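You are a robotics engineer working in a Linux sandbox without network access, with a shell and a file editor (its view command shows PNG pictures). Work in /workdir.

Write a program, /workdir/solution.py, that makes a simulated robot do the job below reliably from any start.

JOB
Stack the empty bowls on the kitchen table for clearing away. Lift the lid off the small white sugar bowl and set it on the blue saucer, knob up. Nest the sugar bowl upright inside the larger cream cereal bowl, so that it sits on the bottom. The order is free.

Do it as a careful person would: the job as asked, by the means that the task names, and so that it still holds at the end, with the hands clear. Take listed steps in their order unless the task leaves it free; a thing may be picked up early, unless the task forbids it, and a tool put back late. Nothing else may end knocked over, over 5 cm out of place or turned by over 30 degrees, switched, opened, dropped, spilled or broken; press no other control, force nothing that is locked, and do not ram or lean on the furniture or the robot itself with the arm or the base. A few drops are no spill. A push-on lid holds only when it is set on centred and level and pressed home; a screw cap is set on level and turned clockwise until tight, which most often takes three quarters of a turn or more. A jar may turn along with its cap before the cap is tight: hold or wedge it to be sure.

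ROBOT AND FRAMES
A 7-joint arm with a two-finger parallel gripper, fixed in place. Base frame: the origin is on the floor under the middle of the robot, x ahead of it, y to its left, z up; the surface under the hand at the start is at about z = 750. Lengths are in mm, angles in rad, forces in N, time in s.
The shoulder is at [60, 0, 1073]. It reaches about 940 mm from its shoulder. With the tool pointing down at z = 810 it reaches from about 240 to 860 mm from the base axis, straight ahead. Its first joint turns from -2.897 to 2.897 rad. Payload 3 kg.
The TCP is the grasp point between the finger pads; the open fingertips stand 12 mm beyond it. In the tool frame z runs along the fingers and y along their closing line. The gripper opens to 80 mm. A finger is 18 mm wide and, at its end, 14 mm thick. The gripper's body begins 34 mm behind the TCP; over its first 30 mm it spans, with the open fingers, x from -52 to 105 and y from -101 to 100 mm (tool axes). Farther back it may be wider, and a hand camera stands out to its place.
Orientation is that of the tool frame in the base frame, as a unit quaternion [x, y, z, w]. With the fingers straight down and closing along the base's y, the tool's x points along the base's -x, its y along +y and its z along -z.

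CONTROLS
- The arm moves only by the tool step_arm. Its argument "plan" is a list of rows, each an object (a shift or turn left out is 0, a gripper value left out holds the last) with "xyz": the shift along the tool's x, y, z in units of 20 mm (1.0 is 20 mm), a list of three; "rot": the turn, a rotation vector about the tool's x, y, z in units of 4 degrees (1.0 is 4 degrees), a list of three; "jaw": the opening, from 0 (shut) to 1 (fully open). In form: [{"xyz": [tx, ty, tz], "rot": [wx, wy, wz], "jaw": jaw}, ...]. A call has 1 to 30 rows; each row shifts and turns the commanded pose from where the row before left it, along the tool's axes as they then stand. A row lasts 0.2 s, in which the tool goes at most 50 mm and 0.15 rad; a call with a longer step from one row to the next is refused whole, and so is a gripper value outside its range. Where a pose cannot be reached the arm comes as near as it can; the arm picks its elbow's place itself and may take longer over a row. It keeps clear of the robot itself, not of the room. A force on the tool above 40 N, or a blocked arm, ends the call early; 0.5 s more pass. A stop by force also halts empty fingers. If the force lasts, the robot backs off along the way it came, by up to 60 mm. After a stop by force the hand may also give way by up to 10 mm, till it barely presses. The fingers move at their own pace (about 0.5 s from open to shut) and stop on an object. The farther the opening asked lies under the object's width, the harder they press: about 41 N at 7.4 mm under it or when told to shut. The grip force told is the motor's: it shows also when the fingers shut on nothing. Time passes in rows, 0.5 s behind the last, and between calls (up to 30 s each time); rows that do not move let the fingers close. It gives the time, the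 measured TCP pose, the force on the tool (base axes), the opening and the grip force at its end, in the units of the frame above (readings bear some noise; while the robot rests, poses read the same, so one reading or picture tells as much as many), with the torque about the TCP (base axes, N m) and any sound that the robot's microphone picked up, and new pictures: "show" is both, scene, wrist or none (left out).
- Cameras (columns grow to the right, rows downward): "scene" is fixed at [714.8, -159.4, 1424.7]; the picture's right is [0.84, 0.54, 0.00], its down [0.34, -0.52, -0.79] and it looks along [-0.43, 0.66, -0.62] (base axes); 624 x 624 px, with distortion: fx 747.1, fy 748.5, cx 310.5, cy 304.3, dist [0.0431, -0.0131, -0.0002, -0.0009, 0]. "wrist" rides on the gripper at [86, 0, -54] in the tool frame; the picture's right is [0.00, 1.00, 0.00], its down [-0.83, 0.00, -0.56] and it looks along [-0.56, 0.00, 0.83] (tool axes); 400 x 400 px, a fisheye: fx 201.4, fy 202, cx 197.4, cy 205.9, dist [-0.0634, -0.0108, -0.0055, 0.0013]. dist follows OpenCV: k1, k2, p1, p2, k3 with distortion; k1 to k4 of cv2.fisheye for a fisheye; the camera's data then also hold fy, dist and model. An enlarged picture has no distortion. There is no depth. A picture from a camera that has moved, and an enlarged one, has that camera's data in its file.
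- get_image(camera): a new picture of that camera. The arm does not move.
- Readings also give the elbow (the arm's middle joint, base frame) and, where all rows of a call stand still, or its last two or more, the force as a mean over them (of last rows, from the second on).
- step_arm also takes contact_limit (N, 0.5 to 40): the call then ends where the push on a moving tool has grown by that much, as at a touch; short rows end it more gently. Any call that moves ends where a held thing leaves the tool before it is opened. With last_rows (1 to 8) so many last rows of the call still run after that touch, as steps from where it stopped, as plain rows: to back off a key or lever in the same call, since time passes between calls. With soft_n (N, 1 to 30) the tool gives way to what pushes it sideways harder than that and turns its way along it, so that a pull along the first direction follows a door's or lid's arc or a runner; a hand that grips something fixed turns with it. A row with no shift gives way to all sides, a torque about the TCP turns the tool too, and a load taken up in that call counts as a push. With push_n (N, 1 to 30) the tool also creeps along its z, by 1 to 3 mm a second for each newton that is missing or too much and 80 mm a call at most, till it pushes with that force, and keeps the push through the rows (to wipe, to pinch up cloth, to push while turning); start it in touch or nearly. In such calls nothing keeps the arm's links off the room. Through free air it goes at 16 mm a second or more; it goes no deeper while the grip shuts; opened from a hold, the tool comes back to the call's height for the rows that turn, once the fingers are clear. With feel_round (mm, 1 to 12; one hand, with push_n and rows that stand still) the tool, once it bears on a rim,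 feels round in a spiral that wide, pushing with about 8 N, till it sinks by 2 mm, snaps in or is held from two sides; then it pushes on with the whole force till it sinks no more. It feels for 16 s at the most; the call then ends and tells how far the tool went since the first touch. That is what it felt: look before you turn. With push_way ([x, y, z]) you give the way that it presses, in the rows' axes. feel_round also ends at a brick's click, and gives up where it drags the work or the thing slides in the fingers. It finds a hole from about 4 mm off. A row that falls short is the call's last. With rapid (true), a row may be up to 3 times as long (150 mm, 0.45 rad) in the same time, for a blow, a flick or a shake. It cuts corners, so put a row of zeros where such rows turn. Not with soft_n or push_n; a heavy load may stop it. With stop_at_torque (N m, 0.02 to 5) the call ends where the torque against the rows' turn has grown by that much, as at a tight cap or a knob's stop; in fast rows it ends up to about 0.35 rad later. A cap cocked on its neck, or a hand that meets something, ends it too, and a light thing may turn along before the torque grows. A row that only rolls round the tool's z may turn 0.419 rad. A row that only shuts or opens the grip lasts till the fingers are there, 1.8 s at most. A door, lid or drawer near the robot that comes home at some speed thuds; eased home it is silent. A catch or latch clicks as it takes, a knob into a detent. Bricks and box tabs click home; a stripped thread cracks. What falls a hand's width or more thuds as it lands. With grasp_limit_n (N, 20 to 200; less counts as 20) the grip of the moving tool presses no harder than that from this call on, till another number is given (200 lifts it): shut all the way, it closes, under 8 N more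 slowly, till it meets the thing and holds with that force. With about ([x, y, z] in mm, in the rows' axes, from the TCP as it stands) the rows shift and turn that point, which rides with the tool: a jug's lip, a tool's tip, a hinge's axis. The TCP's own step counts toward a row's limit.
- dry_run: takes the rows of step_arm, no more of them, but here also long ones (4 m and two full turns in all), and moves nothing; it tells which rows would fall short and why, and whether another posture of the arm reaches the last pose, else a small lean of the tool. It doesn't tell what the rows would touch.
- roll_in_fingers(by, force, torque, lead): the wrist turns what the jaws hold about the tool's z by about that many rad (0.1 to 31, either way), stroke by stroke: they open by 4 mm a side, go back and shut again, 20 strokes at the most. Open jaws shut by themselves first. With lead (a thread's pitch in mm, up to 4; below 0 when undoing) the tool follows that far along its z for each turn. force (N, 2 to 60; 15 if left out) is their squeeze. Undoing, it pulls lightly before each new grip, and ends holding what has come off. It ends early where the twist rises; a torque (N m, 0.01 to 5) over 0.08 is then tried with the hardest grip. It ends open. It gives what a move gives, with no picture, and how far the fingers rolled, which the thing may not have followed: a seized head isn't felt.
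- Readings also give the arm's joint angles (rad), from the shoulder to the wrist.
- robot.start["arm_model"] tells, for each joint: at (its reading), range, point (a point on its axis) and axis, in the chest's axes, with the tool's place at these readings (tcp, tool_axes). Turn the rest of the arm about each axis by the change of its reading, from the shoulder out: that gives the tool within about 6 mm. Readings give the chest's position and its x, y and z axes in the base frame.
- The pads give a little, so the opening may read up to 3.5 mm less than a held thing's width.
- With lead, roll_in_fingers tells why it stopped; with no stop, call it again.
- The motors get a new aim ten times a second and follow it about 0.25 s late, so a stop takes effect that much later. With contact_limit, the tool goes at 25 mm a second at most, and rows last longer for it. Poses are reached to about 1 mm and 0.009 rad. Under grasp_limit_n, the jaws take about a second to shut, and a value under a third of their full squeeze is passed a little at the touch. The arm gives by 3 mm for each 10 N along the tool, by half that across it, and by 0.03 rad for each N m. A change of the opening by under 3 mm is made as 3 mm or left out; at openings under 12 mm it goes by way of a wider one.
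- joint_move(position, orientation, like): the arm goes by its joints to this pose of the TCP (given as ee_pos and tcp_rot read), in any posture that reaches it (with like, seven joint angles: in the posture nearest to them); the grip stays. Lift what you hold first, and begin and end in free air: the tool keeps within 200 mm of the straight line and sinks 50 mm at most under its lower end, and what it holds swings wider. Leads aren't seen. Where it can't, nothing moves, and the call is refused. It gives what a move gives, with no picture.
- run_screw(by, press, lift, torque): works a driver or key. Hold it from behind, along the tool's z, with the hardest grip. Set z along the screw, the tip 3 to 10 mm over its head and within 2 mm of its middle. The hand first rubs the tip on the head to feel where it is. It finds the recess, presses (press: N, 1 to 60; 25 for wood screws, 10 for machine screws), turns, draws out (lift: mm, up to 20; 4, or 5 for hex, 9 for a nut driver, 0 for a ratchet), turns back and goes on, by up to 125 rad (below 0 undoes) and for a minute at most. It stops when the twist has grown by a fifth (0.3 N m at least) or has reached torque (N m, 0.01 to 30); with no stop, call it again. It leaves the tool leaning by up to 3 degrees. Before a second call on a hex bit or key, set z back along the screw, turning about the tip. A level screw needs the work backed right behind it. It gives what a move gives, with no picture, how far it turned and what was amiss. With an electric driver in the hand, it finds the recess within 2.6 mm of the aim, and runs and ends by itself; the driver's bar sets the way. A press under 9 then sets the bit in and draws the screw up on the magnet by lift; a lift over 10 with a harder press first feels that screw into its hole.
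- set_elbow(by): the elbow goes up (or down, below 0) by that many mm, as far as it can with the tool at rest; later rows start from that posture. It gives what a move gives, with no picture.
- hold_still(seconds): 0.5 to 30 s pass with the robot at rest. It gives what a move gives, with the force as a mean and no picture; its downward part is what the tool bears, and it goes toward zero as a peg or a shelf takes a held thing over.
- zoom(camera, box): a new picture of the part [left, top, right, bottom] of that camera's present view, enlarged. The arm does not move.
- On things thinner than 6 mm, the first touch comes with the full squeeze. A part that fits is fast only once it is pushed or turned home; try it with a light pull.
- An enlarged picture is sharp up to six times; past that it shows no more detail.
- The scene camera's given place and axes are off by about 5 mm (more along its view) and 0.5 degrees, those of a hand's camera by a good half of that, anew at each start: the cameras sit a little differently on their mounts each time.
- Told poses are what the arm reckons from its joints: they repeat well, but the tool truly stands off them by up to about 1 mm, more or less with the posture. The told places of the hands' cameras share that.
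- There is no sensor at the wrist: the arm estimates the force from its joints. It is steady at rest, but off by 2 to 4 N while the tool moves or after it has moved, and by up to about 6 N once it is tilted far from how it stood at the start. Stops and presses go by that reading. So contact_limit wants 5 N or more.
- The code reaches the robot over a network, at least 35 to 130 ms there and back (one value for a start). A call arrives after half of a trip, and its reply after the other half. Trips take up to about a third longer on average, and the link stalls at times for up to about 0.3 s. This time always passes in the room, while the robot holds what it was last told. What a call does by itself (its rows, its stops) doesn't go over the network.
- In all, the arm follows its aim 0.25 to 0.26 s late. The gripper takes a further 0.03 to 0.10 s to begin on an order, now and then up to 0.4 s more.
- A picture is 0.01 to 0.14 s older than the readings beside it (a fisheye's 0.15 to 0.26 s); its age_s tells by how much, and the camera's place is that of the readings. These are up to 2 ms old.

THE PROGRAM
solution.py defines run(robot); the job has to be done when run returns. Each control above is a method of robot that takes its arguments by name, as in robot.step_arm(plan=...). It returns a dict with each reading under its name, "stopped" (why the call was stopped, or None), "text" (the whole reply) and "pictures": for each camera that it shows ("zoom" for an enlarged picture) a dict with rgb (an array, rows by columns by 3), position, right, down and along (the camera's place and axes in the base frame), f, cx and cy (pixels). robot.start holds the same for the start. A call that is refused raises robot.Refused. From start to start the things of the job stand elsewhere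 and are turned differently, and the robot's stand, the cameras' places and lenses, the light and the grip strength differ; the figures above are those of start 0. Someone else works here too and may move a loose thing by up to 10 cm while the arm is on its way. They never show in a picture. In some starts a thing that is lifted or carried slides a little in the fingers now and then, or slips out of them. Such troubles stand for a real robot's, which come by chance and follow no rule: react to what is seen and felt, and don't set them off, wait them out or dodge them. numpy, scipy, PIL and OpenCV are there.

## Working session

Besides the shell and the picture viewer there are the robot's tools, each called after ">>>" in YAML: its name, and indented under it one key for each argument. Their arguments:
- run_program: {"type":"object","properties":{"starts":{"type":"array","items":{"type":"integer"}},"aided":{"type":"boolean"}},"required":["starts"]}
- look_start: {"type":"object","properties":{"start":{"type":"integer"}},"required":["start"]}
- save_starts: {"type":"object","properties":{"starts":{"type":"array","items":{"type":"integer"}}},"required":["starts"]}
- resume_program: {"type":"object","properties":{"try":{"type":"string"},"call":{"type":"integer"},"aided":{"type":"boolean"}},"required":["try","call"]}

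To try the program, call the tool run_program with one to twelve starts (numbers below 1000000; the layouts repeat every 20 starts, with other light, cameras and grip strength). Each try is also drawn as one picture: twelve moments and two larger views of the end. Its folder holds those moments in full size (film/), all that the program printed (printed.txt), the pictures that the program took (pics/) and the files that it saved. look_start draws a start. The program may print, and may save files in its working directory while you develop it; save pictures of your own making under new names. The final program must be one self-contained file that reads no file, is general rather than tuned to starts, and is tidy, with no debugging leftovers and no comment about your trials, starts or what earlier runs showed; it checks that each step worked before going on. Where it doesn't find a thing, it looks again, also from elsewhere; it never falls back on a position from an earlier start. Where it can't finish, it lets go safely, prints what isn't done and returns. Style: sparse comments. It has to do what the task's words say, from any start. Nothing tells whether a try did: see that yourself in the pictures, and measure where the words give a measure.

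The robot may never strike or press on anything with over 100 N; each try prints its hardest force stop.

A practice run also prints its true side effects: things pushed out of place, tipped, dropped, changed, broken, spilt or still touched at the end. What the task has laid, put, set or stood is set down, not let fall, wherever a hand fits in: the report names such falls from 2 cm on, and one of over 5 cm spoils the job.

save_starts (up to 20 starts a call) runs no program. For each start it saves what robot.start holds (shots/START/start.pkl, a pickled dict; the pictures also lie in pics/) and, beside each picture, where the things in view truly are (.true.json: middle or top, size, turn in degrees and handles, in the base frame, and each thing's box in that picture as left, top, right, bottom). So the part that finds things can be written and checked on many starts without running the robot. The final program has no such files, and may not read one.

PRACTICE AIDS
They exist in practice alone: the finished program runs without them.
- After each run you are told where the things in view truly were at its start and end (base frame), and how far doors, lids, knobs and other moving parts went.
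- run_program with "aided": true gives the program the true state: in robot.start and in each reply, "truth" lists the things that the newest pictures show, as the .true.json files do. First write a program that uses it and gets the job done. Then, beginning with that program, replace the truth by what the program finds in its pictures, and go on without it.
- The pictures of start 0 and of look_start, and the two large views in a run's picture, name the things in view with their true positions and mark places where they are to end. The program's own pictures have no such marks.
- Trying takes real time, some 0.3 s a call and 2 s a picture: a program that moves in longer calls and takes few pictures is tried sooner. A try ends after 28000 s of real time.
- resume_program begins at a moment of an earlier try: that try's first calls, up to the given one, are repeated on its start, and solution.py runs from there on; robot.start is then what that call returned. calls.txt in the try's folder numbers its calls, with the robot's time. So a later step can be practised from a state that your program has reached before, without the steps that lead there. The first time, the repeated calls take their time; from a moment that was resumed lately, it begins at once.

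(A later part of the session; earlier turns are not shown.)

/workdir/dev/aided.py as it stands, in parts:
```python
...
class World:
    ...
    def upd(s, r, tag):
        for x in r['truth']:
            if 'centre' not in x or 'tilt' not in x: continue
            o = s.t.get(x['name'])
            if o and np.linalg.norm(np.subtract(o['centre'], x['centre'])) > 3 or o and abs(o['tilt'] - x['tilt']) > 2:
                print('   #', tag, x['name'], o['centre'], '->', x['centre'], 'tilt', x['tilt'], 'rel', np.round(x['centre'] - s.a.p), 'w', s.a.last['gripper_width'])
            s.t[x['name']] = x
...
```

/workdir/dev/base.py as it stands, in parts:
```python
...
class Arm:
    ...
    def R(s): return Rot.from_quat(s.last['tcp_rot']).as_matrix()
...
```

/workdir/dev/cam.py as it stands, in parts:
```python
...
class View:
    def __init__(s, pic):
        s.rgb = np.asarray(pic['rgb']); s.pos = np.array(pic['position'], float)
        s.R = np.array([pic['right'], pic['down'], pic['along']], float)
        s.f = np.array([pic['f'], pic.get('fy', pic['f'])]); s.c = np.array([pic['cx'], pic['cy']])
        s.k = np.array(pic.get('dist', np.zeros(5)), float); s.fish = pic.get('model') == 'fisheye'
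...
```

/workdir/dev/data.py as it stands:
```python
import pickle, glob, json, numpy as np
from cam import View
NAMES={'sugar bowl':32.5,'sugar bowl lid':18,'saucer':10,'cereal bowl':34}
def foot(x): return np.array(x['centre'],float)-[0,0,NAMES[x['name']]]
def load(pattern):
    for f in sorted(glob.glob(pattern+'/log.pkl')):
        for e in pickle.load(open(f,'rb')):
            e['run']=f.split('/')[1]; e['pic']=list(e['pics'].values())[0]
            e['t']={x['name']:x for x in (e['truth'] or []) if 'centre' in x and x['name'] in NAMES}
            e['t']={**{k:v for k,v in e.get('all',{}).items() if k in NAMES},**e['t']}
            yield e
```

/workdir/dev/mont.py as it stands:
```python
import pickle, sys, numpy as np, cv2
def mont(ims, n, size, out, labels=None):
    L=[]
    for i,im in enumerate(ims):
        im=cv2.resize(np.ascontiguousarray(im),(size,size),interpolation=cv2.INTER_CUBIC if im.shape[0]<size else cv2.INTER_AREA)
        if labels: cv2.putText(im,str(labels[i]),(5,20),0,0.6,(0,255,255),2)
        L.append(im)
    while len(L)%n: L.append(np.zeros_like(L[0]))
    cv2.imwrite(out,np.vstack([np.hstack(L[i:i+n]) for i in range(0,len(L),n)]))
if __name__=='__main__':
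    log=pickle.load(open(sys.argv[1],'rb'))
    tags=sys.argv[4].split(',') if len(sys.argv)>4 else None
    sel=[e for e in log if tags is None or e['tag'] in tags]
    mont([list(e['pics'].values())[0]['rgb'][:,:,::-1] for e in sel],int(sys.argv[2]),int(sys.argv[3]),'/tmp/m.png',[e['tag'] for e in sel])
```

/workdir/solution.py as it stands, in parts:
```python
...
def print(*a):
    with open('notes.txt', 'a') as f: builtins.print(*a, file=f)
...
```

```bash
cd /workdir; grep -h -A1 -E "^go|LOST" runs/005_*/notes.txt | cut -c1-170; grep -E "# (survey|prelid|prebowl|lidover|bowlover|done|liddone).* (saucer|cereal)" runs/005_*/notes.txt; grep -E "# (survey|prelid|prebowl)" runs/005_*/notes.txt; for f in runs/005_*/notes.txt; do echo $f $(grep -E "# (lidup|lidover|liddown|bowlup|bowlmid|bowlover|bowldown)" $f | sed -E 's/.*tilt ([0-9]+) rel \[ *[-0-9.]+ +[-0-9.]+ +([-0-9.]+)\] w (.*)/t\1,z\2,w\3/'); done; python3 dev/mont.py runs/005_start32/log.pkl 4 450 bowlup,bowlmid,bowlmids,lost
```

```text
go [344. 666. 890.] [ 4.   6.2 -3.1] stopped in row 6: the held thing left the tool; the commanded pose is now the measured one [0.4, -2.8, -0.3]
   # bowlmid sugar bowl [429.0, 758.0, 815.0] -> [365.0, 724.0, 788.0] tilt 12 rel [ 17.  52. -99.] w 0.0
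LOST BOWL
--
go [431. 757. 869.] [ 0.2 -1.2 -2.9] None [-0.5, -0.4, -1.8]
   # lidup sugar bowl lid [431.0, 757.0, 826.0] -> [431.0, 756.0, 851.0] tilt 0 rel [ -0.   0. -15.] w 18.6
runs/005_start32/notes.txt t1,z-15.,w18.6 t0,z-15.,w18.6 t0,z-15.,w18.6 t1,z-23.,w6.0 t12,z-99.,w0.0
runs/005_start33/notes.txt t0,z-15.,w18.6 t1,z-14.,w18.6 t1,z-15.,w18.6 t0,z-22.,w5.7 t2,z-22.,w5.7 t5,z-21.,w5.3 t5,z-21.,w5.3
runs/005_start34/notes.txt t1,z-14.,w18.5 t1,z-14.,w18.5 t0,z-14.,w18.5 t2,z-21.,w5.6 t2,z-20.,w5.6 t2,z-20.,w5.6 t2,z-20.,w5.6
runs/005_start35/notes.txt t0,z-13.,w18.9 t0,z-14.,w18.9 t0,z-14.,w18.9 t2,z-20.,w5.4 t2,z-21.,w5.4 t2,z-21.,w5.4 t2,z-20.,w5.4
runs/005_start36/notes.txt t1,z-15.,w18.5 t0,z-14.,w18.5 t0,z-15.,w18.5 t1,z-21.,w5.5 t1,z-21.,w5.5 t1,z-21.,w5.5 t1,z-21.,w5.5
runs/005_start37/notes.txt t0,z-15.,w18.7 t0,z-15.,w18.6 t0,z-16.,w18.7 t3,z-18.,w5.7 t3,z-18.,w5.6 t3,z-18.,w5.6 t3,z-18.,w5.6
runs/005_start38/notes.txt t1,z-14.,w18.3 t0,z-13.,w18.3 t0,z-14.,w18.3 t1,z-21.,w5.5 t1,z-22.,w5.5 t1,z-22.,w5.5 t1,z-22.,w5.5
runs/005_start39/notes.txt t1,z-14.,w18.6 t1,z-15.,w18.6 t0,z-15.,w18.6 t1,z-21.,w5.6 t1,z-21.,w5.6 t1,z-21.,w5.6 t1,z-21.,w5.6
runs/005_start40/notes.txt t0,z-14.,w18.6 t0,z-14.,w18.6 t0,z-14.,w18.6 t2,z-21.,w5.3 t2,z-20.,w5.3 t3,z-20.,w5.3 t2,z-20.,w5.3
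runs/005_start41/notes.txt t1,z-15.,w18.6 t0,z-16.,w18.5 t0,z-16.,w18.5 t1,z-22.,w5.5 t0,z-22.,w5.5 t2,z-23.,w5.5 t1,z-23.,w5.5
runs/005_start42/notes.txt t0,z-13.,w18.8 t0,z-13.,w18.8 t0,z-14.,w18.8 t3,z-19.,w5.6 t3,z-18.,w5.6 t3,z-19.,w5.6 t3,z-19.,w5.6
runs/005_start43/notes.txt t0,z-14.,w18.9 t0,z-13.,w18.9 t0,z-16.,w18.9 t1,z-22.,w5.3 t2,z-22.,w5.3 t1,z-22.,w5.3 t1,z-21.,w5.3
```

View /tmp/m.png

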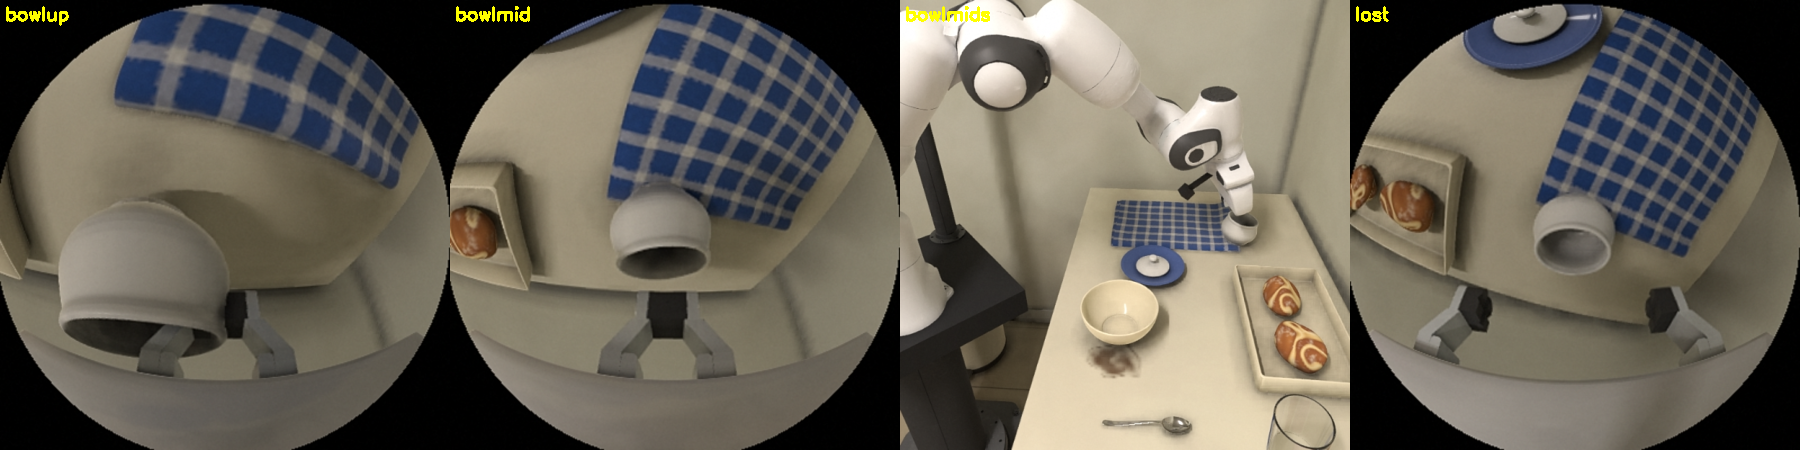

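```bash
cd /workdir; cat > dev/vision.py <<'EOF'
"""Set the sugar bowl's lid on the saucer and nest the sugar bowl in the cereal bowl."""
from dataclasses import dataclass, replace

import cv2
import numpy as np
from scipy.spatial.transform import Rotation

TABLE = 750.0
UP = np.array([0.0, 0.0, 1.0])
SHOULDER = np.array([60.0, 0.0, 1073.0])


# ---------------------------------------------------------------- geometry

def unit(v):
    return v / (np.linalg.norm(v, axis=-1, keepdims=True) + 1e-12)


def flat(v):
    return v * [1, 1, 0]


def apart(a, b):
    return float(np.linalg.norm(flat(a - b)))


def turn(axis, degrees):
    return Rotation.from_rotvec(unit(axis) * np.radians(degrees)).as_matrix()


def angle(a, b):
    return float(np.degrees(np.arccos(np.clip(unit(a) @ unit(b), -1, 1))))


def ring(count):
    a = np.linspace(0, 2 * np.pi, count, endpoint=False)
    return np.c_[np.cos(a), np.sin(a), np.zeros(count)]


def grid(centre, half, step):
    s = np.arange(-half, half + 1e-6, step)
    return centre + np.stack(np.meshgrid(s, s, [0.0]), -1).reshape(-1, 3)


def ramp(x, zero, one):
    return np.clip((x - zero) / (one - zero), 0, 1)


class Shape:
    """A turned piece of crockery, given by its half section (radius, height) and its glaze."""

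    def __init__(self, section, glaze):
        p = np.array(section, float)
        self.glaze = glaze
        self.radius, self.height = p.max(0)
        self.ends = np.stack([p[:-1], p[1:]], 1)
        along = unit(np.diff(p, axis=0))
        self.normals = np.c_[along[:, 1], -along[:, 0]]
        solid = np.zeros((2 * int(self.height) + 8, 2 * int(self.radius) + 8), np.uint8)
        cv2.fillPoly(solid, [np.rint((p + [0, 1]) * 32).astype(np.int32)], 1, shift=4)
        self.solid = cv2.erode(solid, np.ones((3, 3), np.uint8)) > 0
        area = np.cumsum(np.linalg.norm(np.diff(p, axis=0), axis=1) * self.ends[..., 0].mean(1))
        at = np.interp(np.linspace(0, area[-1], 202)[1:-1], np.r_[0, area], np.arange(len(p)))
        k, around = at.astype(int), ring(233)[np.arange(200) * 89 % 233]
        self.skin = self.sweep(p[k] + (at - k)[:, None] * (p[k + 1] - p[k]), around)
        self.skin_normals = self.sweep(self.normals[k], around)

    @staticmethod
    def sweep(rz, around):
        return rz[..., :1] * around + rz[..., 1:] * UP

    def crossed(self, points, eye):
        """Whether the line of sight meets the solid in front of each point, and whether behind it."""
        way = unit(eye - points)
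        middle = np.sum((UP * self.height / 2 - points) * way, 1, keepdims=True)
        s = middle + np.arange(-1.2 * self.radius, 1.2 * self.radius, 2.0)
        q = points[:, None] + way[:, None] * s[..., None]
        i = np.clip(np.rint(2 * q[..., 2] + 2), 0, self.solid.shape[0] - 1).astype(int)
        j = np.minimum(np.rint(2 * np.hypot(q[..., 0], q[..., 1])), self.solid.shape[1] - 1).astype(int)
        hit = self.solid[i, j]
        return (hit & (s > 0)).any(1), (hit & (s < 0)).any(1)

    def contour(self, eye, gap):
        """Visible points where the surface turns away from the eye, with their normals."""
        around = ring(int(2 * np.pi * self.radius / gap))
        corner = self.sweep(self.ends[1:, :1], around)
        before = self.sweep(self.normals[:-1, None], around)
        after = self.sweep(self.normals[1:, None], around)
        a, b = np.sum(before * (eye - corner), -1), np.sum(after * (eye - corner), -1)
        k = a * b < 0
        points = [corner[k]]
        normals = [unit(before[k] * np.abs(b[k])[:, None] + after[k] * np.abs(a[k])[:, None])]
        distance, bearing = np.hypot(eye[0], eye[1]), np.arctan2(eye[1], eye[0])
        for (p, q), n in zip(self.ends, self.normals):
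            c = n @ (p - [0, eye[2]])
            if abs(c) < abs(n[0]) * distance:
                count = max(1, round(np.linalg.norm(q - p) / gap))
                rz = p + (np.arange(count)[:, None] + 0.5) / count * (q - p)
                for side in bearing + np.array([-1, 1]) * np.arccos(c / (n[0] * distance)):
                    out = np.array([np.cos(side), np.sin(side), 0])
                    points.append(self.sweep(rz, out))
                    normals.append(self.sweep(np.tile(n, (count, 1)), out))
        points, normals = np.vstack(points), np.vstack(normals)
        k = np.unique(np.rint(points / gap) @ [1, 1e3, 1e6], return_index=True)[1]
        points, normals = points[k], normals[k]
        hidden, inner = self.crossed(points + 0.5 * normals, eye)
        return points[~hidden], normals[~hidden], ~inner[~hidden]


BOWL_SIDE = [(0, 0), (29, 0), (29, 5), (33, 9), (39, 16), (43, 24), (44.5, 31), (43.7, 38), (41, 47),
             (37.5, 57), (37.3, 59.5), (38.6, 61.5), (38.6, 63.5)]
LID_TOP = [(38.5, 7), (39, 9), (37, 10.5), (25, 15), (12, 18), (6, 19), (5, 24), (8, 26.5), (9.6, 30),
           (9.2, 33), (6.5, 35.5), (0, 36)]
LID_SEAT, SAUCER_FLOOR, CEREAL_FLOOR = 58.0, 6.0, 8.0
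BOWL = Shape(BOWL_SIDE + [(37.5, 65), (35, 65), (34, 63), (34, 57), (37.5, 47), (41, 31), (36, 17),
                          (27, 7), (0, 6)], "white")
LID = Shape([(0, 8), (30, 8), (30, 0), (33, 0), (33, 7)] + LID_TOP, "white")
LIDDED = Shape(BOWL_SIDE + [(r, z + LID_SEAT) for r, z in LID_TOP], "white")
SAUCER = Shape([(0, 0), (35, 0), (36, 4), (55, 9), (74, 17), (75, 19), (73.5, 20), (55, 12.5), (34, 7.5),
                (0, 6)], "blue")
CEREAL = Shape([(0, 0), (36, 0), (36, 6), (50, 15), (62, 30), (70, 48), (74.5, 66), (73.5, 68), (72, 68),
                (71, 66), (66, 48), (58, 31), (47, 17), (33, 8), (0, 8)], "cream")


@dataclass(frozen=True)
class Thing:
    shape: Shape
    foot: np.ndarray
    axis: np.ndarray
    score: float = 0.0

    @property
    def frame(self):
        x = unit(np.cross([0, 1, 0] if abs(self.axis[1]) < 0.9 else [1, 0, 0], self.axis))
        return np.stack([x, np.cross(self.axis, x), self.axis], 1)

    @property
    def middle(self):
        return self.at(self.shape.height / 2)

    @property
    def tilt(self):
        return angle(self.axis, UP)

    def at(self, height):
        return self.foot + height * self.axis

    def local(self, points):
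        return (points - self.foot) @ self.frame

    def moved(self, rotation, shift):
        return replace(self, foot=rotation @ self.foot + shift, axis=rotation @ self.axis)

    def hides(self, points, eye):
        return self.shape.crossed(self.local(points), self.local(eye))[0]

    def contour(self, eye, gap):
        points, normals, outer = self.shape.contour(self.local(eye), gap)
        return points @ self.frame.T + self.foot, normals @ self.frame.T, outer

    def face(self, eye):
        """Surface points that the eye sees squarely."""
        skin, normals, eye = self.shape.skin, self.shape.skin_normals, self.local(eye)
        k = np.sum(normals * unit(eye - skin), 1) > 0.3
        skin = skin[k][~self.shape.crossed(skin[k] + normals[k], eye)[0]]
        return skin @ self.frame.T + self.foot


# ------------------------------------------------------------------ vision

class View:
    """A picture as brightness and warmth (red over blue, taken against the table's), with its camera."""

    def __init__(self, picture, reading):
        self.eye = np.array(picture["position"], float)
        self.axes = np.array([picture["right"], picture["down"], picture["along"]], float)
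        self.focus = np.array([picture["f"], picture.get("fy", picture["f"])])
        self.centre = np.array([picture["cx"], picture["cy"]])
        self.dist = np.array(picture.get("dist", [0] * 5), float)
        self.fisheye = picture.get("model") == "fisheye"
        rgb = np.asarray(picture["rgb"], np.float32)
        sharp, soft = (np.log(cv2.GaussianBlur(rgb, (0, 0), s) + 6) for s in (0.8, 1.3))
        light, warmth = sharp.mean(2), soft[..., 0] - soft[..., 2]
        self.open = np.zeros(light.shape, np.float32)
        self.open[3:-3, 3:-3] = 1
        if self.fisheye:
            self.mask_hand(reading)
        warmth = warmth - self.table_warmth(light, warmth)
        self.tones = np.dstack([light / 0.1, warmth / 0.04]).astype(np.float32)
        self.glaze = {"white": ramp(warmth, -0.01, -0.07) * ramp(warmth, -0.36, -0.26),
                      "cream": ramp(warmth, -0.02, 0.04) * ramp(warmth, 0.32, 0.22),
                      "blue": ramp(warmth, -0.25, -0.4)}

    def project(self, points):
        q, k = (points - self.eye) @ self.axes.T, self.dist
        if self.fisheye:
            r = np.hypot(q[..., 0], q[..., 1]) + 1e-9
            t = np.minimum(np.arctan2(r, q[..., 2]), 1.5)
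            scale = t * np.polyval([*k[::-1], 1], t * t) / r
        else:
            depth = np.maximum(q[..., 2], 1)
            r2 = np.minimum((q[..., 0] ** 2 + q[..., 1] ** 2) / depth ** 2, 2)
            scale = np.polyval([k[4], k[1], k[0], 1], r2) / depth
        return q[..., :2] * scale[..., None] * self.focus + self.centre

    def sample(self, layer, points):
        uv = self.project(points).astype(np.float32)
        rows = uv.reshape(-1, 2)
        padded = np.resize(rows, (len(rows) // 256 + 1, 256, 2)) if len(rows) else np.zeros((1, 1, 2), "f")
        out = cv2.remap(layer, padded, None, cv2.INTER_LINEAR).reshape(-1, *layer.shape[2:])
        return out[:len(rows)].reshape(uv.shape[:-1] + layer.shape[2:])

    def mask_hand(self, reading):
        rows, columns = np.indices(self.open.shape)
        self.open[np.hypot(columns - self.centre[0], rows - self.centre[1]) > 0.485 * len(rows)] = 0
        tcp, tool = np.array(reading["ee_pos"]), Rotation.from_quat(reading["tcp_rot"]).as_matrix()
        gap = reading["gripper_width"] / 2
        boxes = [((-60, 24), (y, y + 10), (-70, -32)) for y in range(-110, 110, 10)]
        for side in (-1, 1):
            boxes.append(((-11, 11), (side * (gap - 2), side * (gap + 16)), (-12, 14)))
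            boxes.append(((-12, 12), (side * (gap + 2), side * (gap + 28)), (-36, -10)))
        for box in boxes:
            corners = np.stack(np.meshgrid(*box), -1).reshape(-1, 3) @ tool.T + tcp
            cv2.fillConvexPoly(self.open, cv2.convexHull(self.project(corners).astype(np.int32)), 0)

    def table_warmth(self, light, warmth):
        top = grid(np.array([400, 0, TABLE]), 800, 15)
        reach = np.hypot(top[:, 0], top[:, 1])
        top = top[(reach > 300) & (reach < 850) & (top[:, 0] > -100)]
        top = top[self.sample(self.open, top) > 0.99]
        if len(top) < 20:
            return float(np.median(warmth[self.open > 0]))
        tones = self.sample(np.dstack([light, warmth]), top)
        tones = tones[tones[:, 0] >= np.median(tones[:, 0])]
        mode = np.median(tones, 0)
        for _ in range(5):
            weight = np.exp(-np.sum(((tones - mode) / [0.3, 0.04]) ** 2, 1) / 2) + 1e-12
            mode = weight @ tones / weight.sum()
        return float(mode[1])

    def shows(self, points, others=()):
        seen = self.sample(self.open, points) > 0.99
        for other in others:
            seen &= ~other.hides(points, self.eye)
        return seen

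    def pixel(self, point):
        """The size of a pixel at that point, in mm."""
        return float(np.linalg.norm(point - self.eye) / self.focus[0])

    def edge(self, points, normals, reach):
        """How clearly an edge crosses these normals within reach of the points (0 to 1)."""
        along = np.cross(normals, unit(points - self.eye))
        a, b = (np.linalg.norm(self.sample(self.tones, points + reach * d)
                               - self.sample(self.tones, points - reach * d), axis=-1)
                for d in (normals, along))
        return np.maximum(a - b, 0) / (a + b + 0.7)


def trace(thing, view, width, others):
    """Contour points, their normals, and how far along these the picture's edges lie, with weights."""
    pixel = view.pixel(thing.middle)
    points, normals, outer = thing.contour(view.eye, max(3.0, thing.shape.radius / 14))
    k = view.shows(points, others)
    points, normals, outer = points[k], normals[k], outer[k]
    width = max(width, 2 * pixel)
    count = int(np.ceil(1.5 * width / (0.5 * pixel))) + 5
    s = np.arange(-count, count + 1) * 0.5 * pixel
    line = points[:, None] + normals[:, None] * s[:, None]
    tones, glaze = view.sample(view.tones, line), view.sample(view.glaze[thing.shape.glaze], line)
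    step = np.linalg.norm(tones[:, 4:] - tones[:, :-4], axis=-1)
    low, mid, high = step[:, 2:-4], step[:, 3:-3], step[:, 4:-2]
    peak = (mid >= low) & (mid > high) & (view.sample(view.open, line[:, 5:-5]) > 0.99)
    at = s[5:-5] + 0.25 * pixel * (low - high) / np.minimum(low + high - 2 * mid, -1e-6)
    inside, outside = glaze[:, :-10], glaze[:, 10:]
    fitting = 0.15 + 0.85 * inside * np.where(outer[:, None], 1 - 0.6 * outside, 0.7 * outside)
    merit = peak * mid ** 2 / (mid ** 2 + 1.0) * fitting * np.exp(-(s[5:-5] / width) ** 2 / 2)
    rows, best = np.arange(len(points)), merit.argmax(1)
    return points, normals, np.where(peak[rows, best], at[rows, best], 0), merit[rows, best]


def judge(thing, view, others=()):
    """How well the picture bears out the thing's outline and glaze (0 to 1)."""
    points, normals, outer = thing.contour(view.eye, 3.0)
    k, face = view.shows(points, others), thing.face(view.eye)
    face = face[view.shows(face, others)]
    if k.sum() < 12 or len(face) < 3:
        return 0.0
    edge = view.edge(points[k], normals[k], max(1.3, 1.6 * view.pixel(thing.middle)))
    outline = np.average(ramp(edge, 0.05, 0.4), weights=np.where(outer[k], 1, 0.6))
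    glaze = view.sample(view.glaze[thing.shape.glaze], face).mean()
    return float(outline * ramp(glaze, 0.1, 0.7) * ramp(k.mean(), 0.1, 0.45))


def fit(thing, views, others=(), loose=(50, 1, 0.3), widths=(8, 6, 4, 3, 2, 1.5, 1.5)):
    """Draw a thing onto the edges in the views; loose is its leeway sideways, in height and in tilt."""
    stiff = np.diag(1 / np.array([loose[0], loose[0], loose[1], *[np.radians(loose[2])] * 3]) ** 2)
    gone = np.zeros(6)
    for width in widths:
        traces = [trace(thing, view, width, others) for view in views]
        points, normals, offset, merit = (np.concatenate(part) for part in zip(*traces))
        if len(points) < 10:
            return replace(thing, score=0.0)
        slope = np.c_[normals, np.cross(points - thing.middle, normals)]
        change = np.zeros(6)
        for _ in range(4):
            weight = 0.3 * merit / (1 + ((offset - slope @ change) / (0.4 * width)) ** 2)
            change = np.linalg.solve(slope.T * weight @ slope + stiff, slope.T * weight @ offset - stiff @ gone)
        gone += change
        rotation = Rotation.from_rotvec(change[3:]).as_matrix()
        thing = thing.moved(rotation, thing.middle + change[:3] - rotation @ thing.middle)
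    return replace(thing, score=float(np.mean([judge(thing, view, others) for view in views])))


def search(pattern, view, half, others=(), count=3):
    """The likeliest places for the pattern, shifted sideways by up to half, best first."""
    glaze, found = view.glaze[pattern.shape.glaze], []
    tiles = int(np.ceil(half / 50))
    for tile in grid(np.zeros(3), 50 * (tiles - 1), 100):
        thing = pattern.moved(np.eye(3), tile)
        if apart(thing.foot, SHOULDER) > 1020:
            continue
        shifts, face = grid(np.zeros(3), 47.5, 5), thing.face(view.eye)[::2]
        spots = face + shifts[:, None]
        seen = view.sample(view.open, spots)
        share = (view.sample(glaze, spots) * seen).sum(1) / np.maximum(seen.sum(1), 0.4 * len(face) + 1e-6)
        shifts, share = shifts[share > 0.35], share[share > 0.35]
        if not len(shifts):
            continue
        points, normals, outer = thing.contour(view.eye, thing.shape.radius / 7)
        spots, reach = points + shifts[:, None], max(4.0, 2 * view.pixel(thing.middle))
        seen = view.sample(view.open, spots)
        drop = view.sample(glaze, spots - reach * normals) - view.sample(glaze, spots + reach * normals)
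        edge = (view.edge(spots, normals, reach) + 0.3 * drop * outer) * seen
        score = edge.sum(1) / np.maximum(seen.sum(1), 0.6 * len(points)) * ramp(share, 0.1, 0.7)
        found += [replace(thing, foot=thing.foot + shifts[k], score=score[k]) for k in np.argsort(-score)[:8]]
    return distinct(found, 15)[:count]


def distinct(things, spacing):
    kept = []
    for thing in sorted(things, key=lambda t: -t.score):
        if all(apart(thing.middle, other.middle) > spacing for other in kept):
            kept.append(thing)
    return kept
EOF
cat > /tmp/t1.py <<'EOF'
import sys,time; sys.path.insert(0,'dev')
from vision import *; import pickle, json
from data import foot
S={'sugar bowl':LIDDED,'saucer':SAUCER,'cereal bowl':CEREAL}
import glob
CB={}
for f in sorted(glob.glob('runs/00[45]*/log.pkl')):
    s=int(f.split('start')[1].split('/')[0])%20
    for e in pickle.load(open(f,'rb')):
        for x in e['truth']:
            if x['name']=='cereal bowl' and 'centre' in x: CB.setdefault(s,x)
for s in range(20):
    d=pickle.load(open(f'shots/{s}/start.pkl','rb'))
    T={x['name']:x for x in json.load(open(f'shots/{s}/pics/000_scene.true.json'))['things'] if 'centre' in x}; T['cereal bowl']=CB[s]
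    for cam in ['scene','wrist']:
        t0=time.time(); v=View(d['pictures'][cam],d); out=f'{s:2d} {cam}'
        for n,sh in S.items():
            c=search(Thing(sh,np.array([400,100,TABLE]),UP),v,800,count=4)
            c=distinct([fit(x,[v]) for x in c],30)
            good=[x for x in c if apart(x.foot,foot(T[n]))<25]; bad=[x.score for x in c if apart(x.foot,foot(T[n]))>=25]
            out+=f" | {n[:3]} "+(f"{good[0].score:.2f} e{apart(good[0].foot,foot(T[n])):4.1f}" if good else "---- ----- ")+f" bad {max(bad+[0]):.2f}"
        print(out,f'{time.time()-t0:.1f}s')
EOF
python3 /tmp/t1.py
```

```text
 0 scene | sug 0.84 e 9.2 bad 0.41 | sau 1.00 e 9.7 bad 0.51 | cer 1.00 e 7.0 bad 0.48 3.4s
 0 wrist | sug 0.78 e 2.9 bad 0.77 | sau 1.00 e 2.4 bad 0.68 | cer 0.97 e 1.1 bad 0.54 4.0s
 1 scene | sug 0.97 e 9.3 bad 0.59 | sau 1.00 e 5.7 bad 0.55 | cer 0.99 e 5.5 bad 0.51 4.2s
 1 wrist | sug 0.80 e 5.6 bad 0.64 | sau 1.00 e 1.3 bad 0.52 | cer 0.94 e 5.4 bad 0.61 3.4s
 2 scene | sug 0.98 e 5.0 bad 0.61 | sau 1.00 e 7.6 bad 0.55 | cer 1.00 e 6.5 bad 0.42 3.7s
 2 wrist | sug 0.65 e 3.9 bad 0.56 | sau 1.00 e 1.5 bad 0.55 | cer 0.80 e 1.9 bad 0.62 5.0s
 3 scene | sug 0.63 e 8.1 bad 0.60 | sau 1.00 e 6.6 bad 0.45 | cer 0.93 e 5.1 bad 0.64 4.1s
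 3 wrist | sug 0.71 e 8.8 bad 0.63 | sau 0.99 e 5.1 bad 0.58 | cer 0.99 e 4.9 bad 0.63 3.7s
 4 scene | sug 0.88 e13.5 bad 0.59 | sau 1.00 e14.4 bad 0.52 | cer 0.99 e13.1 bad 0.40 5.0s
 4 wrist | sug 0.76 e 6.3 bad 0.52 | sau 1.00 e 4.9 bad 0.58 | cer 0.99 e 4.5 bad 0.59 3.6s
 5 scene | sug 0.87 e16.5 bad 0.60 | sau 0.94 e11.5 bad 0.54 | cer 1.00 e 7.6 bad 0.41 4.2s
 5 wrist | sug ---- -----  bad 0.44 | sau 1.00 e 8.5 bad 0.59 | cer ---- -----  bad 0.61 4.0s
 6 scene | sug 0.77 e 3.9 bad 0.45 | sau 1.00 e 1.4 bad 0.53 | cer 0.94 e 5.4 bad 0.68 3.2s
 6 wrist | sug ---- -----  bad 0.77 | sau 0.83 e10.2 bad 0.49 | cer 1.00 e 8.5 bad 0.55 3.8s
 7 scene | sug 0.81 e 7.1 bad 0.47 | sau 0.89 e 8.2 bad 0.49 | cer 1.00 e 8.2 bad 0.44 4.1s
 7 wrist | sug ---- -----  bad 0.56 | sau 1.00 e 4.0 bad 0.58 | cer 0.78 e 2.7 bad 0.68 5.1s
 8 scene | sug 0.52 e15.7 bad 0.53 | sau 0.83 e10.0 bad 0.47 | cer 0.94 e 8.3 bad 0.53 4.3s
 8 wrist | sug ---- -----  bad 0.61 | sau 0.82 e 6.3 bad 0.50 | cer 0.97 e 6.7 bad 0.56 3.3s
 9 scene | sug 0.96 e 6.4 bad 0.25 | sau 1.00 e 3.4 bad 0.44 | cer 0.99 e 2.1 bad 0.81 3.8s
 9 wrist | sug 0.78 e 5.5 bad 0.56 | sau 0.86 e 2.1 bad 0.80 | cer 0.95 e 3.2 bad 0.57 4.0s
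10 scene | sug 0.96 e10.5 bad 0.64 | sau 1.00 e 7.1 bad 0.55 | cer 1.00 e 4.2 bad 0.47 3.6s
10 wrist | sug 0.86 e 2.0 bad 0.49 | sau 1.00 e 1.5 bad 0.53 | cer 0.93 e 5.6 bad 0.71 3.9s
11 scene | sug 0.96 e18.6 bad 0.55 | sau 1.00 e18.4 bad 0.51 | cer 0.97 e14.0 bad 0.52 5.7s
11 wrist | sug 0.80 e 3.0 bad 0.58 | sau 1.00 e 2.1 bad 0.59 | cer 0.88 e 1.1 bad 0.73 3.4s
12 scene | sug 0.84 e 8.3 bad 0.32 | sau 0.95 e 4.5 bad 0.50 | cer 1.00 e 3.5 bad 0.42 3.1s
12 wrist | sug 0.84 e 3.3 bad 0.55 | sau 1.00 e 2.9 bad 0.42 | cer 0.94 e 5.0 bad 0.70 4.4s
13 scene | sug 0.97 e10.6 bad 0.48 | sau 0.99 e 6.5 bad 0.44 | cer 1.00 e 6.0 bad 0.47 4.0s
13 wrist | sug 0.79 e 6.4 bad 0.72 | sau 1.00 e 4.2 bad 0.51 | cer 0.94 e 5.7 bad 0.72 4.4s
14 scene | sug 0.90 e 4.9 bad 0.57 | sau 1.00 e 3.9 bad 0.54 | cer 0.94 e 6.9 bad 0.54 6.7s
14 wrist | sug ---- -----  bad 0.59 | sau 1.00 e 4.2 bad 0.66 | cer 0.61 e 7.8 bad 0.68 4.0s
15 scene | sug 0.80 e13.3 bad 0.50 | sau 1.00 e 8.4 bad 0.50 | cer 0.99 e 7.4 bad 0.61 4.0s
15 wrist | sug 0.77 e 3.7 bad 0.55 | sau 1.00 e 0.9 bad 0.59 | cer 0.92 e 0.5 bad 0.68 4.8s
16 scene | sug 0.82 e17.7 bad 0.48 | sau 1.00 e14.0 bad 0.47 | cer 0.94 e14.3 bad 0.74 5.3s
16 wrist | sug 0.81 e11.3 bad 0.60 | sau 1.00 e 2.5 bad 0.70 | cer 0.86 e 4.0 bad 0.61 3.9s
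17 scene | sug 0.81 e 9.0 bad 0.52 | sau 1.00 e11.8 bad 0.56 | cer 0.99 e14.9 bad 0.66 3.7s
17 wrist | sug 0.86 e 5.5 bad 0.65 | sau 1.00 e 4.5 bad 0.45 | cer 0.99 e 6.0 bad 0.52 4.2s
18 scene | sug 0.80 e 4.7 bad 0.48 | sau 1.00 e 3.6 bad 0.55 | cer 0.95 e 4.2 bad 0.56 5.3s
18 wrist | sug ---- -----  bad 0.61 | sau 1.00 e 3.5 bad 0.00 | cer 0.98 e 5.0 bad 0.58 4.4s
19 scene | sug 0.95 e21.2 bad 0.50 | sau 1.00 e17.1 bad 0.51 | cer 0.99 e10.9 bad 0.69 4.4s
19 wrist | sug ---- -----  bad 0.79 | sau 0.97 e 3.5 bad 0.67 | cer 0.96 e 4.3 bad 0.58 4.2s
```

```bash
cd /workdir; cat > /tmp/t2.py <<'EOF'
import sys,time; sys.path.insert(0,'dev')
from vision import *; import pickle, json
from data import foot, load
from collections import defaultdict
rng=np.random.default_rng(0); R=defaultdict(list)
def view(e): return View(e['pic'],dict(ee_pos=e['p'],tcp_rot=Rotation.from_matrix(e['R']).as_quat(),gripper_width=e['w']))
def test(e,v,name,sh,key,others=(),loose=(50,1,.3),jit=4,**kw):
    x=e['t'][name]; o=foot(x)
    t=fit(Thing(sh,o+flat(rng.normal(size=3))*jit,UP),[v],others,loose,**kw)
    c=t.foot+t.axis*(x['centre'][2]-o[2])
    err=c-x['centre']; yaw=np.arctan2(-e['R'][1,0],-e['R'][0,0])
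    R[key].append([*(turn(UP,-np.degrees(yaw))@err),t.tilt-x['tilt'],t.score,int(e['run'][-2:])]); return t
for e in load('runs/00[45]*'):
    g=e['tag']
    if g.endswith('s') or g in('lidmid','atlid','atbowl','lost','bowlmid'): continue
    v=view(e); free=(50,30,20)
    if g in('survey','prelid'):
        test(e,v,'sugar bowl',LIDDED,g); test(e,v,'sugar bowl',LIDDED,g+' free',loose=free); test(e,v,'sugar bowl',BOWL,g+' WRONG'); test(e,v,'sugar bowl lid',LID,g+' lid',loose=free)
    if g in('survey2','prebowl'):
        test(e,v,'sugar bowl',BOWL,g); test(e,v,'sugar bowl',BOWL,g+' free',loose=free); test(e,v,'sugar bowl',LIDDED,g+' WRONG')
    if g in('lidup','lidover','lidlow','liddown'):
        t=test(e,v,'sugar bowl lid',LID,g,loose=(3,3,8),jit=1.5,widths=(4,3,2,1.5,1))
        if g!='lidup': test(e,v,'saucer',SAUCER,g+' saucer',[t])
    if g in('bowlup','bowlover','bowllow','bowldown'):
        t=test(e,v,'sugar bowl',BOWL,g,loose=(5,5,10),jit=2,widths=(5,4,3,2,1.5,1))
        if g!='bowlup': test(e,v,'cereal bowl',CEREAL,g+' cereal',[t])
    if g=='liddone':
        t=test(e,v,'sugar bowl lid',LID,g,loose=free); test(e,v,'saucer',SAUCER,g+' saucer',[t]); test(e,v,'saucer',SAUCER,g+' saucer free',[t],loose=free)
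    if g=='done':
        t=test(e,v,'cereal bowl',CEREAL,g+' cereal'); test(e,v,'cereal bowl',CEREAL,g+' cereal free',loose=free); test(e,v,'sugar bowl',BOWL,g,[t],loose=free)
np.set_printoptions(precision=1,suppress=True,floatmode='fixed',sign=' ')
for k,a in R.items():
    a=np.array(a); print(f'{k:20s} mean',a[:,:4].mean(0),'sd',a[:,:4].std(0),'max',np.abs(a[:,:4]).max(0),'score %.2f %.2f %.2f'%(a[:,4].min(),np.median(a[:,4]),a[:,4].max()))
EOF
python3 /tmp/t2.py
```

```text
survey               mean [ 1.9 -0.7  0.6  0.0] sd [ 2.6  2.2  0.4  0.0] max [ 6.5  4.7  1.1  0.1] score 0.86 0.92 0.95
survey free          mean [-0.2 -0.5  3.2  1.6] sd [ 2.8  2.2  2.4  0.6] max [ 8.9  4.6  7.4  2.6] score 0.87 0.94 0.96
survey WRONG         mean [ 1.9 -1.0  0.6  0.0] sd [ 2.6  2.3  0.2  0.0] max [ 6.5  5.1  1.1  0.0] score 0.67 0.80 0.86
survey lid           mean [-1.8 -0.7  3.0  2.1] sd [ 6.3  2.1  3.2  5.1] max [ 28.8   4.7  14.5  25.9] score 0.73 0.89 0.94
prelid               mean [ 0.6 -0.4  0.7  0.0] sd [ 2.4  1.7  0.9  0.0] max [ 6.6  4.2  1.8  0.0] score 0.84 0.92 0.96
prelid free          mean [ 0.2 -0.4  1.5  0.5] sd [ 2.6  1.7  2.2  0.3] max [ 7.8  4.1  5.0  1.2] score 0.91 0.94 0.97
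prelid WRONG         mean [ 0.6 -0.8  0.6  0.0] sd [ 2.5  1.8  0.4  0.0] max [ 6.5  4.6  1.4  0.0] score 0.54 0.72 0.83
prelid lid           mean [-1.1 -0.4  0.8  2.2] sd [ 4.7  1.7  2.2  5.6] max [ 15.0   4.1   5.0  20.9] score 0.75 0.92 0.95
lidup                mean [-0.1 -0.6  0.4  0.7] sd [ 1.7  1.5  1.3  1.1] max [ 3.2  4.0  3.0  3.4] score 0.49 0.93 0.98
lidover              mean [-0.7 -0.3  0.8  1.1] sd [ 2.1  1.6  1.3  1.3] max [ 6.4  3.3  4.0  5.1] score 0.73 0.90 0.94
lidover saucer       mean [ 1.1 -0.2 -0.4  0.0] sd [ 2.8  2.0  0.7  0.0] max [ 7.3  4.4  1.6  0.1] score 0.92 0.98 1.00
lidlow               mean [-0.9 -0.2  1.4  0.6] sd [ 2.0  1.5  1.7  1.2] max [ 5.4  3.1  5.2  5.5] score 0.73 0.95 0.98
lidlow saucer        mean [ 1.3 -0.1 -0.1  0.0] sd [ 2.5  1.7  0.9  0.0] max [ 5.6  4.1  1.7  0.1] score 0.86 0.98 1.00
liddown              mean [-0.9 -0.3  1.8  0.8] sd [ 2.1  1.5  1.8  1.1] max [ 5.3  2.9  5.7  5.5] score 0.80 0.96 0.99
liddown saucer       mean [ 1.2 -0.1 -0.1  0.0] sd [ 2.6  1.7  0.9  0.0] max [ 6.0  3.4  2.1  0.1] score 0.81 0.96 1.00
liddone              mean [-2.8 -0.6  4.8  0.5] sd [ 2.5  1.7  2.6  0.2] max [ 10.4   3.6   9.7   1.1] score 0.90 0.92 0.94
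liddone saucer       mean [ 0.5 -0.4 -0.9  0.1] sd [ 2.6  1.9  1.0  0.0] max [ 7.5  4.0  2.2  0.1] score 0.95 1.00 1.00
liddone saucer free  mean [ 0.6 -0.3 -2.2  0.9] sd [ 2.7  1.8  2.4  0.5] max [ 7.6  3.9  6.2  1.9] score 0.96 1.00 1.00
survey2              mean [ 0.9 -0.5  0.7  0.0] sd [ 2.5  1.9  0.4  0.0] max [ 6.1  3.9  1.3  0.1] score 0.85 0.96 0.98
survey2 free         mean [-0.8 -0.8  4.2  3.7] sd [ 2.5  1.7  2.2  2.5] max [ 7.2  3.9  8.6  6.6] score 0.90 0.95 0.97
survey2 WRONG        mean [ 0.9 -0.9 -0.0  0.0] sd [ 2.6  1.7  0.5  0.0] max [ 6.1  4.0  0.9  0.0] score 0.76 0.87 0.89
prebowl              mean [ 0.6 -0.4  0.5  0.0] sd [ 2.9  1.8  0.4  0.0] max [ 6.0  3.6  1.0  0.1] score 0.80 0.94 0.98
prebowl free         mean [-0.1  0.1  2.6  2.5] sd [ 2.8  1.7  3.2  2.1] max [ 8.0  3.2  8.3  6.3] score 0.75 0.90 0.96
prebowl WRONG        mean [ 0.7 -0.6  0.2  0.0] sd [ 2.9  1.9  0.3  0.0] max [ 5.9  4.2  0.8  0.1] score 0.68 0.83 0.90
bowlup               mean [-0.1 -0.2  1.7  0.8] sd [ 2.3  1.6  1.5  1.2] max [ 6.5  3.6  4.7  4.9] score 0.84 0.92 0.95
bowlover             mean [ 0.3 -0.5  1.1  0.4] sd [ 2.2  1.8  1.3  1.1] max [ 5.2  4.8  3.6  3.1] score 0.22 0.73 0.91
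bowlover cereal      mean [ 1.4  1.2 -0.1  0.0] sd [ 2.7  1.8  0.3  0.0] max [ 6.9  5.8  0.8  0.0] score 0.76 0.95 0.99
bowllow              mean [-0.0 -0.5  1.3  0.4] sd [ 1.9  1.8  1.4  0.9] max [ 3.9  3.6  4.4  2.8] score 0.09 0.71 0.88
bowllow cereal       mean [ 2.2  1.1 -0.1  0.0] sd [ 2.8  2.0  0.3  0.0] max [ 7.5  5.1  0.8  0.1] score 0.67 0.88 0.99
bowldown             mean [ 0.1 -0.4  1.0  0.2] sd [ 2.1  2.0  1.3  1.4] max [ 4.6  4.9  4.2  4.6] score 0.00 0.62 0.94
bowldown cereal      mean [ 2.4 -0.2 -0.0  0.0] sd [ 2.6  4.5  0.2  0.0] max [  6.5  12.7   0.5   0.1] score 0.60 0.93 0.97
done cereal          mean [ 0.1  1.2 -0.5  0.0] sd [ 2.3  1.9  0.3  0.0] max [ 4.7  5.8  1.0  0.1] score 0.66 0.86 0.90
done cereal free     mean [ 0.2  1.0 -0.8  3.4] sd [ 2.6  1.6  2.2  0.9] max [ 7.6  4.8  4.2  4.6] score 0.77 0.85 0.87
done                 mean [-0.8 -0.4  4.2  2.0] sd [ 4.4  1.5  4.1  5.9] max [ 15.7   3.6  11.4  28.3] score 0.89 0.97 0.98
```

```bash
cd /workdir; cat > /tmp/a.py <<'EOF'
import sys; sys.path.insert(0,'dev')
from vision import *; from data import load
def view(e): return View(e['pic'],dict(ee_pos=e['p'],tcp_rot=Rotation.from_matrix(e['R']).as_quat(),gripper_width=e['w']))
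tiles=[]
for e in load('runs/004_start2[0136]'):
    if e['tag'] not in ('survey','prebowl','done'): continue
    v=view(e); g=e['w']/2
    c=v.project(e['p']+e['R']@[0,g+10,-8]); k=6
    im=cv2.warpAffine(e['pic']['rgb'][:,:,::-1],np.array([[k,0,240-k*c[0]],[0,k,240-k*c[1]]]),(480,480),flags=cv2.INTER_CUBIC)
    im=(255*(im/255.)**.6).astype(np.uint8)
    for x in(-9,9):
        for y in (0,14):
            for z in(-10,12):
                q=v.project(e['p']+e['R']@[x,g+y,z]); cv2.circle(im,tuple(np.rint((q-c)*k+240).astype(int)),3,(0,0,255) if x>0 else (0,255,0),-1)
    tiles.append(im)
cv2.imwrite('/tmp/m.png',np.vstack([np.hstack(tiles[i::3]) for i in range(3)]))
EOF
python3 /tmp/a.py
```

```text
(no output)
```

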